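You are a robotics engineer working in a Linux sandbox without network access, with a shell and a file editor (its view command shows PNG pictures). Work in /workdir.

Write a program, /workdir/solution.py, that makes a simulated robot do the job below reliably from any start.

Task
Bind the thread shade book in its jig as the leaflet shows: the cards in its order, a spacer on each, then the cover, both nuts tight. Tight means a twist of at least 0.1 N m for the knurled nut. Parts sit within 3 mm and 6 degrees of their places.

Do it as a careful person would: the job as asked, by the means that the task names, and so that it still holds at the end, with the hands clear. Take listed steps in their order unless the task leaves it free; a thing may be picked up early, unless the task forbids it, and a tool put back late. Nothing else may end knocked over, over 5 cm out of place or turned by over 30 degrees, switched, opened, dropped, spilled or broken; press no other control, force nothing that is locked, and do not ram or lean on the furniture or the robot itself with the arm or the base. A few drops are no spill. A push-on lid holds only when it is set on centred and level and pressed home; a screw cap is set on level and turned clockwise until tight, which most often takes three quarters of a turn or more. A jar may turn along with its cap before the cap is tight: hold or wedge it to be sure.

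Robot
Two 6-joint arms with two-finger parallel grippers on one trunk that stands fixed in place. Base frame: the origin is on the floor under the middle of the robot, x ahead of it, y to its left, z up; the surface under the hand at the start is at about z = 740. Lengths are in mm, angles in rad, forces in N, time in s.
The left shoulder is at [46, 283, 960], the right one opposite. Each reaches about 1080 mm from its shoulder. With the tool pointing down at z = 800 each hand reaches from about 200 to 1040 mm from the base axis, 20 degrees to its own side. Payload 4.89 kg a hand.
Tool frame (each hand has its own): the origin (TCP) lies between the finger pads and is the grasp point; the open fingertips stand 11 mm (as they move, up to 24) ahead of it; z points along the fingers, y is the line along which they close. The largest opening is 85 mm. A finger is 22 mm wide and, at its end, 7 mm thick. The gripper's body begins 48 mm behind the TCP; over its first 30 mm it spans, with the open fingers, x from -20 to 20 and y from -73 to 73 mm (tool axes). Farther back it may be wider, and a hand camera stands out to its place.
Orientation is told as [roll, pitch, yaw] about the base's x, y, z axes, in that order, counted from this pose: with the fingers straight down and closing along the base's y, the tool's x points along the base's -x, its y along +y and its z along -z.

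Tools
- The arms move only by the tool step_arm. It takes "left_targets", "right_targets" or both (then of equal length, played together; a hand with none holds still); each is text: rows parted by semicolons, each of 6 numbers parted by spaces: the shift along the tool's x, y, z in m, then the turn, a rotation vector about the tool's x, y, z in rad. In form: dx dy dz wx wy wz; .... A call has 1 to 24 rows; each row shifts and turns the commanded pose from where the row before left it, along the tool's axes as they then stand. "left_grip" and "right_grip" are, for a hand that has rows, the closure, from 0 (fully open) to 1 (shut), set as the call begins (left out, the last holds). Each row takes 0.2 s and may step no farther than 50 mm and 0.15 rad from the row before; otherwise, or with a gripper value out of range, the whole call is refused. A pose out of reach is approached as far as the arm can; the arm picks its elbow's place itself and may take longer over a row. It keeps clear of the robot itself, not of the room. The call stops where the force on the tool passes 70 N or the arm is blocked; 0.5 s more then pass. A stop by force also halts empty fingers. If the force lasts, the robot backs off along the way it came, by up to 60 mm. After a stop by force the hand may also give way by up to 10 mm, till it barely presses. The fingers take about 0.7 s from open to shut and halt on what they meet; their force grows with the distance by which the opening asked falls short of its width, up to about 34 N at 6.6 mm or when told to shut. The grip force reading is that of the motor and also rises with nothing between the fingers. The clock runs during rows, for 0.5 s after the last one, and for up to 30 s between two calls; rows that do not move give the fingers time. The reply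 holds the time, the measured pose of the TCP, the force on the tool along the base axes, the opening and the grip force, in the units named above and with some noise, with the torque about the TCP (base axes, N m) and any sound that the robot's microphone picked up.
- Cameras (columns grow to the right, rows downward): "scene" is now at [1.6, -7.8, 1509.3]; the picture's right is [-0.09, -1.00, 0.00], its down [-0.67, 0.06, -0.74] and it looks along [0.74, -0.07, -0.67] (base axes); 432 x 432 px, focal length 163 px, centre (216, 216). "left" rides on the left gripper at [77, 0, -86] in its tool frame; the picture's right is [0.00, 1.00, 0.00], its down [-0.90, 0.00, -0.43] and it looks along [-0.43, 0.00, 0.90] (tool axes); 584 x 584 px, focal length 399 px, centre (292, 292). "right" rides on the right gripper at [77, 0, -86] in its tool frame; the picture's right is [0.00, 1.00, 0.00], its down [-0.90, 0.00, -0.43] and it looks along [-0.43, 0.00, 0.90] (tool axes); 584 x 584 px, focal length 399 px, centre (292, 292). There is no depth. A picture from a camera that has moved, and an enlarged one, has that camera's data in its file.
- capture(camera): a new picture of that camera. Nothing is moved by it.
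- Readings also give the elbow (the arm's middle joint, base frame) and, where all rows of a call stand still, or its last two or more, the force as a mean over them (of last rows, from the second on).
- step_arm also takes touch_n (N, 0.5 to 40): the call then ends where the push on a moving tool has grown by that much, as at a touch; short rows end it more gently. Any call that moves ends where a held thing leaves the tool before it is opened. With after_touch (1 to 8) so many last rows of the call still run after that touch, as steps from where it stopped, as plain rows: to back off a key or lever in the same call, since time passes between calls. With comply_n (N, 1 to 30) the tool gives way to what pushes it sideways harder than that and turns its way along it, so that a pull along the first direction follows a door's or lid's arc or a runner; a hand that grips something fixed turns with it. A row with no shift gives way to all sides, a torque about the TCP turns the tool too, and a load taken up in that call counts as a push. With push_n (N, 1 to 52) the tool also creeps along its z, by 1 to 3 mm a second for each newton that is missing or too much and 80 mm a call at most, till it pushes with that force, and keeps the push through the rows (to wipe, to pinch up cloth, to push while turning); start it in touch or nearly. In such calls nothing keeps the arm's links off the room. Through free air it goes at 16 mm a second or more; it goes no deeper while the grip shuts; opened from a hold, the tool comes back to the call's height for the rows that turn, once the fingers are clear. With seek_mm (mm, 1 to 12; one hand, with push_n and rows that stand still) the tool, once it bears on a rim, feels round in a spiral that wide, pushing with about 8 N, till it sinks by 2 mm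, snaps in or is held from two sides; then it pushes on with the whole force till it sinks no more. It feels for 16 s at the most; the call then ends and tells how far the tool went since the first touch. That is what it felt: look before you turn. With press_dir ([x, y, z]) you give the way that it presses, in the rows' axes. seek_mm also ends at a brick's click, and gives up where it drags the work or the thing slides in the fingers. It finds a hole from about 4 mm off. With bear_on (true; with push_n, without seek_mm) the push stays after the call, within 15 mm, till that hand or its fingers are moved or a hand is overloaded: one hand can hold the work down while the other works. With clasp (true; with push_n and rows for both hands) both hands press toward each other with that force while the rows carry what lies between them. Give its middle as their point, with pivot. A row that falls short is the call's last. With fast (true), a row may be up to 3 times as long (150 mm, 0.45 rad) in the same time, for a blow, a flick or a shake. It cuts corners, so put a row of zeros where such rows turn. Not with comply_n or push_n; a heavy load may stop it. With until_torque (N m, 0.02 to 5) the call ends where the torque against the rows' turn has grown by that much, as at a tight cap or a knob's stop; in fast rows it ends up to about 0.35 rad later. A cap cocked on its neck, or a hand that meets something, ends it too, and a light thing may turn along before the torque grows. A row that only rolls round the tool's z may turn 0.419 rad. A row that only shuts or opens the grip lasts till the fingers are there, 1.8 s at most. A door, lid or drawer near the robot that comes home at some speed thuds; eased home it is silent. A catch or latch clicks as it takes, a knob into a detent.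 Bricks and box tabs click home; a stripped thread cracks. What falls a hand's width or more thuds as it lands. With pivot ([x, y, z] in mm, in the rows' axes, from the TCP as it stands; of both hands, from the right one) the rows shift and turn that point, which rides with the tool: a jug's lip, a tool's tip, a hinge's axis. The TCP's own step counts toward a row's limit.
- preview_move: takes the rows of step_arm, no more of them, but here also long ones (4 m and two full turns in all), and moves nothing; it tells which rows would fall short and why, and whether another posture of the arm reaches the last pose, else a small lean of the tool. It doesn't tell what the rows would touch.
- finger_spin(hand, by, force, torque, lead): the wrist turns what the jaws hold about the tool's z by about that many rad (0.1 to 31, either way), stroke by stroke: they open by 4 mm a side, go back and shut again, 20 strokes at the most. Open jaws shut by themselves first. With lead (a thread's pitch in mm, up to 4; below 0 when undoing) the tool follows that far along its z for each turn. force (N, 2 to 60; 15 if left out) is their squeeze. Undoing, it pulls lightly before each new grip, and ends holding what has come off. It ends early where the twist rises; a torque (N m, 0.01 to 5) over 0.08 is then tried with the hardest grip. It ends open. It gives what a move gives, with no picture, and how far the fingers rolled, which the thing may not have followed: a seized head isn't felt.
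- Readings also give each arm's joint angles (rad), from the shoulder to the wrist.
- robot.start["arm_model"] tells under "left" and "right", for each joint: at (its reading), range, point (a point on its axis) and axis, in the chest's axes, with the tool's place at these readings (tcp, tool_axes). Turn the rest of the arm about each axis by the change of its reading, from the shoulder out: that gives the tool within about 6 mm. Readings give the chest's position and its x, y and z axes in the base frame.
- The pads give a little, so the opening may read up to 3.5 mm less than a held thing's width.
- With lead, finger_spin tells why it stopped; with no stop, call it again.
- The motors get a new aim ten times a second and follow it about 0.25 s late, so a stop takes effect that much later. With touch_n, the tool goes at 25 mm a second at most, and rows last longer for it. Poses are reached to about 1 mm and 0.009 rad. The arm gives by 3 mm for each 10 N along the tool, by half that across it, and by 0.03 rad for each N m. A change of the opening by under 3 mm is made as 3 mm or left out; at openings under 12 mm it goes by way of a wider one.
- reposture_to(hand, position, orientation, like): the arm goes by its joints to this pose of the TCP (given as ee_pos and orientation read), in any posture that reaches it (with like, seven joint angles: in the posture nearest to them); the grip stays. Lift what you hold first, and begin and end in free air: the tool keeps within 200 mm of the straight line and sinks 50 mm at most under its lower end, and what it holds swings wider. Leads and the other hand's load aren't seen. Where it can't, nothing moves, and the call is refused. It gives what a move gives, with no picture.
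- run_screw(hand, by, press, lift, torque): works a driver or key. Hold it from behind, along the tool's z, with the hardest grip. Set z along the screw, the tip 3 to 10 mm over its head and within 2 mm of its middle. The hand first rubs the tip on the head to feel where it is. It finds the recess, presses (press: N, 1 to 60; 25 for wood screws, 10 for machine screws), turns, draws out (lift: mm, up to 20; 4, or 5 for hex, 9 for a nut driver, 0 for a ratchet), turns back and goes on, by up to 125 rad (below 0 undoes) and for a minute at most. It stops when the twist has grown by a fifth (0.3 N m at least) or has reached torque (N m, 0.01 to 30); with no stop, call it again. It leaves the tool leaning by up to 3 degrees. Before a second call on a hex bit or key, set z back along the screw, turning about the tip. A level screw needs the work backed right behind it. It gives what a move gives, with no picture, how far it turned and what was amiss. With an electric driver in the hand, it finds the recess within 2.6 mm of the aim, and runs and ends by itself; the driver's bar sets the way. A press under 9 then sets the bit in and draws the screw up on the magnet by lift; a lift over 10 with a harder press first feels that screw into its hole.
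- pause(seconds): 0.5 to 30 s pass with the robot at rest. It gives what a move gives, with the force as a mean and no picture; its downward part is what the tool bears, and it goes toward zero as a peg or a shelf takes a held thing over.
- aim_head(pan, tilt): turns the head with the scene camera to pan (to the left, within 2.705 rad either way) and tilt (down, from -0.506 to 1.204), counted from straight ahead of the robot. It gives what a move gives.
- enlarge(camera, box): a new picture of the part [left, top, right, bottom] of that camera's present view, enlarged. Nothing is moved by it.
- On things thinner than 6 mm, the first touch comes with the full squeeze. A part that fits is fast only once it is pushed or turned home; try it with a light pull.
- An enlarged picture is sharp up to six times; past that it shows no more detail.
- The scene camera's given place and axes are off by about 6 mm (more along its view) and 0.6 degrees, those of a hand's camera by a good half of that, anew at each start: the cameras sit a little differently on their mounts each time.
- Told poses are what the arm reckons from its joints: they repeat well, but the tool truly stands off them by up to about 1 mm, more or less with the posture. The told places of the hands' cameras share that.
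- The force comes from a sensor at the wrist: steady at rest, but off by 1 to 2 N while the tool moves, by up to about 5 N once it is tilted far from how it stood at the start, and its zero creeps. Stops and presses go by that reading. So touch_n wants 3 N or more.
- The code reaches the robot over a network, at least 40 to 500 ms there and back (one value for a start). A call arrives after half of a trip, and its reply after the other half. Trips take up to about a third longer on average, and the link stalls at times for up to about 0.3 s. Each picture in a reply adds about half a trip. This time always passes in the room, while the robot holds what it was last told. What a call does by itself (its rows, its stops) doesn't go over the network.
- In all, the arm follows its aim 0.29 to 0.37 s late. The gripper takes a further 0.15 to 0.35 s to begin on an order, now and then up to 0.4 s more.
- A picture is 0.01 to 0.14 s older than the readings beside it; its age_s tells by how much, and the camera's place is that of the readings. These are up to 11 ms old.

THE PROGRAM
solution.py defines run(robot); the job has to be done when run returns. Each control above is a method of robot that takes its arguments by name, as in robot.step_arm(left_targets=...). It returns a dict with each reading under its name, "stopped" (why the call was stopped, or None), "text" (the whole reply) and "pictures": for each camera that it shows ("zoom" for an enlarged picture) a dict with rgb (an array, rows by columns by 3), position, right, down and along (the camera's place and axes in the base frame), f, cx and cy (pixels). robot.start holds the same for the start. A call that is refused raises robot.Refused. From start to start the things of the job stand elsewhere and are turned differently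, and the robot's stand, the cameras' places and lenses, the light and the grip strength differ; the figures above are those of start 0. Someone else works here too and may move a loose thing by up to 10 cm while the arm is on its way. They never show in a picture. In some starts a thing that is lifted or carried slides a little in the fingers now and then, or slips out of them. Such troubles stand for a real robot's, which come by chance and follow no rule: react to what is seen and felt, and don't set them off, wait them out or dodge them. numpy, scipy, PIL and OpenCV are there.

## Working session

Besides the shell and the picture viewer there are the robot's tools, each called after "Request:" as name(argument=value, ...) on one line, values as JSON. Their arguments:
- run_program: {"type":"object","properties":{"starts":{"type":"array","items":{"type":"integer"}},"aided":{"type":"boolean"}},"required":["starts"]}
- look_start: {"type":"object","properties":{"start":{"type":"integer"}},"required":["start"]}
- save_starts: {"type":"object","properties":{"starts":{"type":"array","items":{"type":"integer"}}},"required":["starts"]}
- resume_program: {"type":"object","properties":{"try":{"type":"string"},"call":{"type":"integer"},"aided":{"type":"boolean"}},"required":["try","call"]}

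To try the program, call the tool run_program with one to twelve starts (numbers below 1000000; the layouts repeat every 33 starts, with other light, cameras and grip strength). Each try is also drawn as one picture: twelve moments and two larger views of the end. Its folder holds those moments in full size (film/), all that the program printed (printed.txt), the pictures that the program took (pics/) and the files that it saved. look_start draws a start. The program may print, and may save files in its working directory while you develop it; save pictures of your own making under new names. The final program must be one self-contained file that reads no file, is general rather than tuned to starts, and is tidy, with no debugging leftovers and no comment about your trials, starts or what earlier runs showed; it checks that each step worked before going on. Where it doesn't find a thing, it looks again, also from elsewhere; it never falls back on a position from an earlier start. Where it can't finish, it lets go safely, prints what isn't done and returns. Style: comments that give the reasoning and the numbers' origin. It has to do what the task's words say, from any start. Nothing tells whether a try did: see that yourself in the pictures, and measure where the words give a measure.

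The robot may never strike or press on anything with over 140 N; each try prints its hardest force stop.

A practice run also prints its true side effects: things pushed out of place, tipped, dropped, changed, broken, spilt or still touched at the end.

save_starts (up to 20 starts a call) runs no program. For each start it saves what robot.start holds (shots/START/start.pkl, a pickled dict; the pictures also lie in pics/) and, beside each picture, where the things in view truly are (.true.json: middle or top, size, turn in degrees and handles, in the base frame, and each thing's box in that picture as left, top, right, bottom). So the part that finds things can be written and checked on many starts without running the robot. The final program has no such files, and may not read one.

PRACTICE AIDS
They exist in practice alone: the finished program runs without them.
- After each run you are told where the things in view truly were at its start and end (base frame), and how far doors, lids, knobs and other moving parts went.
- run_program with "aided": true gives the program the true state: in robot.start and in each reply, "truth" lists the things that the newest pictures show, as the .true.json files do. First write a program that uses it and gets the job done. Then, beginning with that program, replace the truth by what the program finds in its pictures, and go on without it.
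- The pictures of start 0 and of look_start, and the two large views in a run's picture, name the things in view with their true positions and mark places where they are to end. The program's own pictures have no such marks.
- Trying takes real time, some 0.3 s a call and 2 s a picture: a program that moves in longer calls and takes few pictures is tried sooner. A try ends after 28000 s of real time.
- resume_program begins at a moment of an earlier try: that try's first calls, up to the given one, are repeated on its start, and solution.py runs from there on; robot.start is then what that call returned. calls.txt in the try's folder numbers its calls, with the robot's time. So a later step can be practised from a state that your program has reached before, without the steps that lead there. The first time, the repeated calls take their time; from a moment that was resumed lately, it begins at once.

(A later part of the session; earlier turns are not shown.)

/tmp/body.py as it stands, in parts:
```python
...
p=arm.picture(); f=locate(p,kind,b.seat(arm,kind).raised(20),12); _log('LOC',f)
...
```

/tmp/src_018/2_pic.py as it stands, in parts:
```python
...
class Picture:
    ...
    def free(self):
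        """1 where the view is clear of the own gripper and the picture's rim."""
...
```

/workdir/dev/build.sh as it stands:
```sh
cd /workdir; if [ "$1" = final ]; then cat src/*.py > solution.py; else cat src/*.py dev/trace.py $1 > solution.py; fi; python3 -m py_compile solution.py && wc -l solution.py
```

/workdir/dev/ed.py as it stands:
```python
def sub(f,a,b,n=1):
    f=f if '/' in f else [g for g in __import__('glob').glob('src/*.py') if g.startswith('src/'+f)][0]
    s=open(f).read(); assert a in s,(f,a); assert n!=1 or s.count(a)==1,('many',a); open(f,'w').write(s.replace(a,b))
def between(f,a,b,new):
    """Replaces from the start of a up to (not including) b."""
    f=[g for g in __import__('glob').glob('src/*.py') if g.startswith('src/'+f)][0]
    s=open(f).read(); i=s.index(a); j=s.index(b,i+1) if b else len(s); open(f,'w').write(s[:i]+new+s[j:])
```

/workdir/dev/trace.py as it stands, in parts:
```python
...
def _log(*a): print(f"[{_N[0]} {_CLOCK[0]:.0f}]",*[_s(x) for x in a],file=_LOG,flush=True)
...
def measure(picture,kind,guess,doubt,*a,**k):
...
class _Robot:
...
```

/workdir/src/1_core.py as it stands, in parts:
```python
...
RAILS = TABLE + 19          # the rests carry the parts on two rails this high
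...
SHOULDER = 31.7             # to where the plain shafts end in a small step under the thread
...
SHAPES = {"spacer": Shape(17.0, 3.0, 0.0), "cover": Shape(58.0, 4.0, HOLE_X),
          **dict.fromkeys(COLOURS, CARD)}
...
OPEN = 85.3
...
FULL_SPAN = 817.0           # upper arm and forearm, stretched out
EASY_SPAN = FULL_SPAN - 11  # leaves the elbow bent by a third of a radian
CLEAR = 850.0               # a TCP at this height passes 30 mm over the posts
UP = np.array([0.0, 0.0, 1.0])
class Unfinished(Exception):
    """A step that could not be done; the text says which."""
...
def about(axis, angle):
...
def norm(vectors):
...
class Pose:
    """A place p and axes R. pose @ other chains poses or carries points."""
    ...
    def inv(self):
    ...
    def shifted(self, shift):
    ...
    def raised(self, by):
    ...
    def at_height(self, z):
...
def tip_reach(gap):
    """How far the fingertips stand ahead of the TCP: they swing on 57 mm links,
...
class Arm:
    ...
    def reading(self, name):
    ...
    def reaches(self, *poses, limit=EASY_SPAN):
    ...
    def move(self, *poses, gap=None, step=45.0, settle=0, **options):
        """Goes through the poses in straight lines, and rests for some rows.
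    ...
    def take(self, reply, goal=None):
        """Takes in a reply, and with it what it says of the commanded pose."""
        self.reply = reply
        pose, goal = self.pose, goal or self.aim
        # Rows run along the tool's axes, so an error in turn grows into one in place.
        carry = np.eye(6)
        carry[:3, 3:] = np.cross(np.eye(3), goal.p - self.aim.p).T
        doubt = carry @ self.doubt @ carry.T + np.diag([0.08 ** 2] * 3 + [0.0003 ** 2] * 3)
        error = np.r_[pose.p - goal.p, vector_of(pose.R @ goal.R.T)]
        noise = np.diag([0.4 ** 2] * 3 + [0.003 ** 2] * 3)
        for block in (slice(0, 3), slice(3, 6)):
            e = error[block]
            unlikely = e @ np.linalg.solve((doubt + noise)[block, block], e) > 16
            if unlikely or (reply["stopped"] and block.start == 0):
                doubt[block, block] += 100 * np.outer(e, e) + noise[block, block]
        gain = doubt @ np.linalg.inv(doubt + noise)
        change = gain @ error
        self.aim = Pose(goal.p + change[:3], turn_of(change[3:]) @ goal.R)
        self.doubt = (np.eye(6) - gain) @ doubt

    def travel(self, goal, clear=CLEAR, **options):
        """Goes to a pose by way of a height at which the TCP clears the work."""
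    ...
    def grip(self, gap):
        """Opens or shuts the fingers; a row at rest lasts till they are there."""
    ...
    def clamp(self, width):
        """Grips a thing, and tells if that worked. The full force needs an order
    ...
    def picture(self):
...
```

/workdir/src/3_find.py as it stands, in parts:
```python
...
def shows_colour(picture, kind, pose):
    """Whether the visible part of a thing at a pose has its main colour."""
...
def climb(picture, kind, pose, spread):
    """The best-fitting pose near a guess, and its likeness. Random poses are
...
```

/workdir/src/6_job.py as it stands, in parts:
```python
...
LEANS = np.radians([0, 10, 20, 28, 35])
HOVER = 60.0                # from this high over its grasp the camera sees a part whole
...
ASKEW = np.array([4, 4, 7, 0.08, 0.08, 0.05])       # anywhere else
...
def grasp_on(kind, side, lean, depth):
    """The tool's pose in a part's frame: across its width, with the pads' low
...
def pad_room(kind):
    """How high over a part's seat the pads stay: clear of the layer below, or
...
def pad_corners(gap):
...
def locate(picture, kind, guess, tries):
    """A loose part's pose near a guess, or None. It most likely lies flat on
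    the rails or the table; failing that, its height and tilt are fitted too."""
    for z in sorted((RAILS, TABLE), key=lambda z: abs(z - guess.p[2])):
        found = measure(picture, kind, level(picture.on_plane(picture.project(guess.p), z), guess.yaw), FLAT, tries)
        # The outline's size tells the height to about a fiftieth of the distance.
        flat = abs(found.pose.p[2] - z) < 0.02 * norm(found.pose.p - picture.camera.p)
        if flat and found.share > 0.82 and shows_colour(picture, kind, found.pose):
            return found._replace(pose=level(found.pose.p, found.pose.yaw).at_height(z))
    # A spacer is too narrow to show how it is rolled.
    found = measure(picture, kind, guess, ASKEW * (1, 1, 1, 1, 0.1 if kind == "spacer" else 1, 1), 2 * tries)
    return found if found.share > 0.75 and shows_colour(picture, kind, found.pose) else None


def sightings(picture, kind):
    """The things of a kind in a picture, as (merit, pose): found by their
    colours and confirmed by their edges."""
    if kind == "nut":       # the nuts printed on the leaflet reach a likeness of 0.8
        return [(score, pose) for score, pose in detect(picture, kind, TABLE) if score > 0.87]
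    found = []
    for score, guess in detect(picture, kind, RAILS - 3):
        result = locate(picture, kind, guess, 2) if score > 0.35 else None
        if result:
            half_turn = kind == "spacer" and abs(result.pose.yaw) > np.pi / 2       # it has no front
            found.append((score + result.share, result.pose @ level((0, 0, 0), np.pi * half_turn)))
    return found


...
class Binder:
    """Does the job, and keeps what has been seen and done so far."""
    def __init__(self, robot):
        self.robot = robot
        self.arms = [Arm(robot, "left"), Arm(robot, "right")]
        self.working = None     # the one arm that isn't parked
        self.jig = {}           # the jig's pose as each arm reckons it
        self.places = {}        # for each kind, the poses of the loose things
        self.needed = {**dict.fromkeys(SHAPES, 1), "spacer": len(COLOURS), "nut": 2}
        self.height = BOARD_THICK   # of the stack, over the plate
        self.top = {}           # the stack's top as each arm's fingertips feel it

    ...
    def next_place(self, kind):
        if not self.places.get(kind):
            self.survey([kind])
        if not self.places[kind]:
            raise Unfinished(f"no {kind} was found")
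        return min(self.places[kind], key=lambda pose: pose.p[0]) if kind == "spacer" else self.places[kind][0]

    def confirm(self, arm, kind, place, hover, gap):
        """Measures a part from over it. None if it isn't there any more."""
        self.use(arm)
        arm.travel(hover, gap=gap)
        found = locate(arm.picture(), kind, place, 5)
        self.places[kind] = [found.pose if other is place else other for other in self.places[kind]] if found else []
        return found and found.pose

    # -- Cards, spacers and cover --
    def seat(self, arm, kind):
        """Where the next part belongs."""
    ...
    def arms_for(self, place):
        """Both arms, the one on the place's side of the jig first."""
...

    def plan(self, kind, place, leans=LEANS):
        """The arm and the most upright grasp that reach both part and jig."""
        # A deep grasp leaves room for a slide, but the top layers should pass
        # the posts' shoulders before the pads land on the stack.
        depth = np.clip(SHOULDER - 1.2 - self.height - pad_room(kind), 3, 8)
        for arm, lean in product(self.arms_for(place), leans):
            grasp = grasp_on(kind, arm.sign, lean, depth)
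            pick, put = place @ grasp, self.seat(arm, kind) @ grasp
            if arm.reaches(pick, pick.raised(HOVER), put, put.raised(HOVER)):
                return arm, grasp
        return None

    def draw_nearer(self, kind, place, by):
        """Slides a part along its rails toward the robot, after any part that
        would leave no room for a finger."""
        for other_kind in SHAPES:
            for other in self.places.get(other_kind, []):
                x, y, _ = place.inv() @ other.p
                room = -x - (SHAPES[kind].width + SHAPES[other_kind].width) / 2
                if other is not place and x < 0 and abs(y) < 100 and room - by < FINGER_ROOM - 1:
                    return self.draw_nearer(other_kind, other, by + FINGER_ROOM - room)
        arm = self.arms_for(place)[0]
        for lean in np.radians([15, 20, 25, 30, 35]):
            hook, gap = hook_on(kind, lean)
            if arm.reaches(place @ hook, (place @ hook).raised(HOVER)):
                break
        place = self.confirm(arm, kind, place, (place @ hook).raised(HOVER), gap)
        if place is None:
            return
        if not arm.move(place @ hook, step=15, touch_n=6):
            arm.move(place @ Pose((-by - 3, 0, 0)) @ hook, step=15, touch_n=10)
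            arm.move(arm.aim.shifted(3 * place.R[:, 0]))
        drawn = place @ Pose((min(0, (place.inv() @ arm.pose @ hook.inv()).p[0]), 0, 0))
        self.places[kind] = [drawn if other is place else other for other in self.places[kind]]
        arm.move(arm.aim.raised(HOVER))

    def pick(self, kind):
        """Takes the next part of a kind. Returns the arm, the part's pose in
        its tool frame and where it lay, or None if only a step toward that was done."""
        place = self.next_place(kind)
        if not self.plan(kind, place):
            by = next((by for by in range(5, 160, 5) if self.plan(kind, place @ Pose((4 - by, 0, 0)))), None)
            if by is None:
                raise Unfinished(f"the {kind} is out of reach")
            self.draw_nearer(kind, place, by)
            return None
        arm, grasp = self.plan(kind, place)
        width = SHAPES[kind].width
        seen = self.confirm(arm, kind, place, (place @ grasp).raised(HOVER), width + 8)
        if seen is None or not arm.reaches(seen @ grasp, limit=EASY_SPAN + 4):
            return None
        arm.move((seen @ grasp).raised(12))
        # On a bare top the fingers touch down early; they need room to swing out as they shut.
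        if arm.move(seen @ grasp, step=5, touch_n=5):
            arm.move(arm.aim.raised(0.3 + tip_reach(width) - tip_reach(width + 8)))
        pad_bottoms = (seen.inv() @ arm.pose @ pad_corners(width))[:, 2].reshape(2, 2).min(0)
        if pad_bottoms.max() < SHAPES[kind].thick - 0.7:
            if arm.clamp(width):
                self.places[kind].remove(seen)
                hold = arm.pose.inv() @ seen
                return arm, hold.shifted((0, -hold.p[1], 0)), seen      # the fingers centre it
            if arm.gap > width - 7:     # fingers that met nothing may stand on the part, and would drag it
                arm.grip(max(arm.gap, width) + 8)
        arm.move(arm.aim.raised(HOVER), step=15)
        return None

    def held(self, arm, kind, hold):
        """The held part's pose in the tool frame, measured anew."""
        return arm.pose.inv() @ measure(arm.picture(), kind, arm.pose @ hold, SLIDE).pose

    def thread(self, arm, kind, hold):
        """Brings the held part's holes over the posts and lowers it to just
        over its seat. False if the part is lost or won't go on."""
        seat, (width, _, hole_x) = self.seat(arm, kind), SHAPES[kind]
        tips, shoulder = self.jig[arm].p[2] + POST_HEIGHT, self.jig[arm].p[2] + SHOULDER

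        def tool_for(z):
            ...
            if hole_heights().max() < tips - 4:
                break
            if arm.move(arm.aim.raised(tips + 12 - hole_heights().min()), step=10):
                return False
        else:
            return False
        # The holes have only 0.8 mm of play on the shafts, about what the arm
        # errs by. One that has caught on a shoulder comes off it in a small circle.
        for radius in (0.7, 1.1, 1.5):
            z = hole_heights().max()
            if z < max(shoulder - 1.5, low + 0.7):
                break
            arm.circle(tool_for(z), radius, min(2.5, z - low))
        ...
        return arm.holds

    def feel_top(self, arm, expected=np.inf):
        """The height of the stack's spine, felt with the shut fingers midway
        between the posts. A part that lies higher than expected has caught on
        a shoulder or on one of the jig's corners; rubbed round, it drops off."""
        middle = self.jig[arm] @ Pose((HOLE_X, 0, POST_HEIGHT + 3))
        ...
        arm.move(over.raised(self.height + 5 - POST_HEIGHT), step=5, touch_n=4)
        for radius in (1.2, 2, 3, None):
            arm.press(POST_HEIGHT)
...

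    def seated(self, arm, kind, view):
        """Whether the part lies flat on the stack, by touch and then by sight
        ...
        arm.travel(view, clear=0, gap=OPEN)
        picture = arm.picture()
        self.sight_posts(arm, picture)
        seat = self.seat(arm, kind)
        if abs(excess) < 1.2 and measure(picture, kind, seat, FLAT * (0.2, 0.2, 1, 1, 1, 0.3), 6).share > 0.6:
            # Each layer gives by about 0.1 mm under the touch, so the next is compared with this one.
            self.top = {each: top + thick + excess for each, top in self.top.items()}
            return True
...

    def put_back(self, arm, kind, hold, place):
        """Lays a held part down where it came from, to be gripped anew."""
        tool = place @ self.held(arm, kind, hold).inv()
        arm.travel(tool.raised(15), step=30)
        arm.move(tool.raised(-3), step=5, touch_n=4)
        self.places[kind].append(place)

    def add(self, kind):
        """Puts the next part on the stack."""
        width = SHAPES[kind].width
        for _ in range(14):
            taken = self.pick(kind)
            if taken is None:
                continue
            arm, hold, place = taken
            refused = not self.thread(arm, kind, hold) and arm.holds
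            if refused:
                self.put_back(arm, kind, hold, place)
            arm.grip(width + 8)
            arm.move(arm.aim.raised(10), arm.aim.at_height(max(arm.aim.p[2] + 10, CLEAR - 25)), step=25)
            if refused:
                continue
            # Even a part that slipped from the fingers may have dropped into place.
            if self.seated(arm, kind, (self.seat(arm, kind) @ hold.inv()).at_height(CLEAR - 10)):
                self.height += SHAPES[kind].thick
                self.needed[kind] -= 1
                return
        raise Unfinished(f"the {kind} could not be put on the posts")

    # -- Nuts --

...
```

```bash
cd /workdir && cat > /tmp/e.py <<'EOF'
exec(open('dev/ed.py').read())
sub('1','''CLEAR = 850.0 ''','''GIVE = np.array([0.15, 0.15, 0.3])      # mm a newton, along the tool's axes
CLEAR = 850.0 ''')
sub('1','''        pose, goal = self.pose, goal or self.aim
''','''        pose, goal, force = self.pose, goal or self.aim, np.array(self.reading("force"))
        if norm(force) > 4:     # less may be the sensor's error
            pose = pose @ Pose(-GIVE * (force @ pose.R))
''')
sub('6','''        for radius in (0.7, 1.1, 1.5):''','''        for radius in (0.7, 1.2):''')
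sub('6','''        for radius in (1.2, 2, 3, None):''','''        for radius in (1.2, 2.4, 3.6, 5, None):''')
sub('6','''A part that lies higher than expected has caught on
        a shoulder or on one of the jig's corners; rubbed round, it drops off."""''','''A part that lies higher than expected has caught on
        a tip, a shoulder or one of the jig's corners; rubbed round, it drops off."""''')
between('6','''    # A spacer is too narrow to show''','''def sightings(''','''    narrow = (1, 1, 1, 1, 0.1 if kind == "spacer" else 1, 1)     # a spacer doesn't show how it is rolled
    rough, _ = climb(picture, kind, guess, np.array([6, 6, 12, 0.1, 0.25, 0.05]) * narrow)
    found = max((measure(picture, kind, start, ASKEW * narrow, tries) for start in (guess, rough)),
                key=lambda result: result.share)
    return found if found.share > 0.75 and shows_colour(picture, kind, found.pose) else None


def on_rails(place):
    return place.p[2] == RAILS


def squared(kind, place):
    """The frame in which to grip a part, and its width there. Where it lies
    rolled about its length, the fingers stay upright and reach for its low edge."""
    width, thick, _ = SHAPES[kind]
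    roll = np.arctan2(place.R[2, 0], place.R[2, 2])
    if abs(roll) < 0.1:
        return place, width
    rise = abs(np.sin(roll))
    return (place @ Pose(R=about("y", roll))).raised(-rise * width / 2), width * np.cos(roll) + thick * rise


''')
sub('6','''        self.needed = {''','''        self.home = {}          # for each kind, the place on the rails that was vacated last
        self.needed = {''')
sub('6','''        return min(self.places[kind], key=lambda pose: pose.p[0]) if kind == "spacer" else self.places[kind][0]
''','''        if kind == "spacer":    # a dropped one may be in the way, so it comes first
            return min(self.places[kind], key=lambda pose: (on_rails(pose), pose.p[0]))
        return self.places[kind][0]
''')
sub('6','''        found = locate(arm.picture(), kind, place, 5)
        self.places[kind] = [found.pose if other is place else other for other in self.places[kind]] if found else []
        return found and found.pose
''','''        picture = arm.picture()
        found = locate(picture, kind, place, 5)
        near = [found.pose] if found else [pose for _, pose in sightings(picture, kind) if norm(pose.p - place.p) < 35]
        self.places[kind] = [near[0] if other is place else other for other in self.places[kind]] if near else []
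        return near[0] if near else None
''')
between('6','''    def plan(self, kind''','''    def draw_nearer(''','''    def plan(self, kind, place, goal=None):
        """The arm and the most upright grasp that reach both a part and its
        seat, or another goal; for that the hand may face either way."""
        # A deep grasp leaves room for a slide, but the top layers should pass
        # the posts' shoulders before the pads land on the stack.
        depth = np.clip(SHOULDER - 1.2 - self.height - pad_room(kind), 3, 8)
        for facing, arm, lean in product((1, -1) if goal else (1,), self.arms_for(place), LEANS):
            grasp = grasp_on(kind, facing * arm.sign, lean, depth)
            pick, put = place @ grasp, (goal or self.seat(arm, kind)) @ grasp
            if arm.reaches(pick, pick.raised(HOVER), put, put.raised(HOVER)):
                return arm, grasp
        return None

''')
between('6','''    def pick(self, kind):''','''    def held(self''','''    def pick(self, kind):
        """Takes the next part of a kind. Returns the arm, the part's pose in its
        tool frame, where to lay it back and whether it can go straight to the
        posts; or None if only a step toward that was done."""
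        place = self.next_place(kind)
        frame, width = squared(kind, place)
        plan = ready = frame is place and self.plan(kind, place)
        if not plan and kind in self.home and not on_rails(place):
            plan = self.plan(kind, frame, self.home[kind])
        if not plan:
            by = next((by for by in range(5, 160, 5) if self.plan(kind, place @ Pose((4 - by, 0, 0)))), None)
            if by is None or not on_rails(place):
                raise Unfinished(f"the {kind} part is out of reach")
            self.draw_nearer(kind, place, by)
            return None
        arm, grasp = plan
        seen = self.confirm(arm, kind, place, (frame @ grasp).raised(HOVER), width + 8)
        if seen is None:
            return None
        frame, across = squared(kind, seen)
        if abs(across - width) > 3 or (ready and frame is not seen) or not arm.reaches(frame @ grasp, limit=FULL_SPAN - 7):
            return None     # it lies otherwise than the plan assumed
        # Only over the rails is the way down known to be free.
        arm.move((frame @ grasp).raised(16 if on_rails(seen) else HOVER))
        # On a bare top the fingers touch down early; they need room to swing out as they shut.
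        if arm.move(frame @ grasp, step=5, touch_n=5):
            arm.move(arm.aim.raised(0.3 + tip_reach(width) - tip_reach(width + 8)))
        pad_bottoms = (frame.inv() @ arm.pose @ pad_corners(width))[:, 2].reshape(2, 2).min(0)
        if pad_bottoms.max() < SHAPES[kind].thick - 0.7 + (SHAPES[kind].width - across):
            if arm.clamp(across):
                self.places[kind].remove(seen)
                if on_rails(seen):
                    self.home[kind] = seen
                hold = arm.pose.inv() @ frame
                # The fingers centre it.
                return arm, hold.shifted((0, -hold.p[1], 0)), seen if ready else self.home[kind], bool(ready)
            if arm.gap > across - 7:    # fingers that met nothing may stand on the part, and would drag it
                arm.grip(max(arm.gap, across) + 8)
        arm.move(arm.aim.raised(HOVER), step=15)
        return None

''')
between('6','''    def put_back(self''','''            # Even a part that slipped''','''    def put_back(self, arm, kind, hold, place):
        """Lays a held part down, to be gripped anew. False if it is lost on the way."""
        tool = place @ hold.inv()
        if not arm.holds or arm.travel(tool.raised(30), step=30):
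            return False
        arm.move(tool.raised(-3), step=5, touch_n=4)
        self.places[kind].append(place)
        return True

    def add(self, kind):
        """Puts the next part on the stack."""
        for _ in range(14):
            taken = self.pick(kind)
            if taken is None:
                continue
            arm, hold, place, ready = taken
            laid_back = not (ready and self.thread(arm, kind, hold)) and self.put_back(arm, kind, hold, place)
            arm.grip(SHAPES[kind].width + 8)
            arm.move(arm.aim.raised(10), arm.aim.at_height(max(arm.aim.p[2] + 10, CLEAR - 25)), step=25)
            if laid_back:
                continue
''')
sub('6','''            if self.seated(arm, kind, (self.seat(arm, kind) @ hold.inv()).at_height(CLEAR - 10)):
''','''            if ready and self.seated(arm, kind, (self.seat(arm, kind) @ hold.inv()).at_height(CLEAR - 10)):
''')
sub('6','''                self.needed[kind] -= 1
                return
        raise Unfinished(f"the {kind} could not be put on the posts")''','''                self.needed[kind] -= 1
                return
            if not ready:
                self.places[kind] = []
        raise Unfinished(f"the {kind} part could not be put on the posts")''')
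EOF
python3 /tmp/e.py
cat > dev/x_drop.py <<'EOF'


# ======== development: lets parts fall at random moments of the carry ========
_RNG=[None]; _ARMED={}; _DONE=set()
_thread0=Binder.thread
def _thread(self,arm,kind,hold):
    if _RNG[0] is None: _RNG[0]=np.random.default_rng(int(abs(arm.robot.start['left_ee_pos'][0])*10+abs(arm.robot.start['right_ee_pos'][1])*1000)+_SEED)
    if self.height not in _DONE and _RNG[0].random()<_P:
        _ARMED[arm.side]=[int(_RNG[0].integers(2,15)),SHAPES[kind].width]
    _DONE.add(self.height)
    try: return _thread0(self,arm,kind,hold)
    finally: _ARMED.clear()
Binder.thread=_thread
_ga=_Robot.__getattr__
def _ga2(s,n):
    g=_ga(s,n)
    if n!='step_arm': return g
    def h(**k):
        side='left' if 'left_targets' in k else 'right'
        if side not in _ARMED: return g(**k)
        rows=k[side+'_targets'].split(';'); c,w=_ARMED[side]
        if c>=len(rows): _ARMED[side][0]-=len(rows); return g(**k)
        del _ARMED[side]; key=side+'_targets'
        if c: g(**{**k,key:';'.join(rows[:c])})
        g(**{key:';'.join((rows[c:]+['0 0 0 0 0 0']*3)[:3]),side+'_grip':1-(w+3.5)/OPEN})
        r=dict(g(**{key:'0 0 0 0 0 0',side+'_grip':1-(w-8)/OPEN})); r['stopped']='held thing (injected)'; _log('  INJECT held thing',r[side+'_ee_pos'])
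        return r
    return h
_Robot.__getattr__=_ga2
_SEED=0; _P=0.6
def _nofasten(self,post): raise Unfinished('(nuts skipped)')
Binder.fasten=_nofasten
EOF
sh dev/build.sh dev/x_drop.py; sed -n '/    def add(self/,/# -- Nuts/p' src/6_job.py
```

```text
1526 solution.py
    def add(self, kind):
        """Puts the next part on the stack."""
        for _ in range(14):
            taken = self.pick(kind)
            if taken is None:
                continue
            arm, hold, place, ready = taken
            laid_back = not (ready and self.thread(arm, kind, hold)) and self.put_back(arm, kind, hold, place)
            arm.grip(SHAPES[kind].width + 8)
            arm.move(arm.aim.raised(10), arm.aim.at_height(max(arm.aim.p[2] + 10, CLEAR - 25)), step=25)
            if laid_back:
                continue
            # Even a part that slipped from the fingers may have dropped into place.
            if ready and self.seated(arm, kind, (self.seat(arm, kind) @ hold.inv()).at_height(CLEAR - 10)):
                self.height += SHAPES[kind].thick
                self.needed[kind] -= 1
                return
            if not ready:
                self.places[kind] = []
        raise Unfinished(f"the {kind} part could not be put on the posts")

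    # -- Nuts --
```

```bash
cd /workdir && ls && wc -l src/*.py && cat dev/x_drop.py && cat dev/build.sh
```

```text
__pycache__
dev
pics
runs
shots
solution.py
src
start0
tab.py
  351 src/1_core.py
  100 src/2_pic.py
   91 src/3_find.py
  162 src/4_fit.py
   51 src/5_leaflet.py
  676 src/6_job.py
 1431 total


# ======== development: lets parts fall at random moments of the carry ========
_RNG=[None]; _ARMED={}; _DONE=set()
_thread0=Binder.thread
def _thread(self,arm,kind,hold):
    if _RNG[0] is None: _RNG[0]=np.random.default_rng(int(abs(arm.robot.start['left_ee_pos'][0])*10+abs(arm.robot.start['right_ee_pos'][1])*1000)+_SEED)
    if self.height not in _DONE and _RNG[0].random()<_P:
        _ARMED[arm.side]=[int(_RNG[0].integers(2,15)),SHAPES[kind].width]
    _DONE.add(self.height)
    try: return _thread0(self,arm,kind,hold)
    finally: _ARMED.clear()
Binder.thread=_thread
_ga=_Robot.__getattr__
def _ga2(s,n):
    g=_ga(s,n)
    if n!='step_arm': return g
    def h(**k):
        side='left' if 'left_targets' in k else 'right'
        if side not in _ARMED: return g(**k)
        rows=k[side+'_targets'].split(';'); c,w=_ARMED[side]
        if c>=len(rows): _ARMED[side][0]-=len(rows); return g(**k)
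        del _ARMED[side]; key=side+'_targets'
        if c: g(**{**k,key:';'.join(rows[:c])})
        g(**{key:';'.join((rows[c:]+['0 0 0 0 0 0']*3)[:3]),side+'_grip':1-(w+3.5)/OPEN})
        r=dict(g(**{key:'0 0 0 0 0 0',side+'_grip':1-(w-8)/OPEN})); r['stopped']='held thing (injected)'; _log('  INJECT held thing',r[side+'_ee_pos'])
        return r
    return h
_Robot.__getattr__=_ga2
_SEED=0; _P=0.6
def _nofasten(self,post): raise Unfinished('(nuts skipped)')
Binder.fasten=_nofasten
cd /workdir; if [ "$1" = final ]; then cat src/*.py > solution.py; else cat src/*.py dev/trace.py $1 > solution.py; fi; python3 -m py_compile solution.py && wc -l solution.py
```

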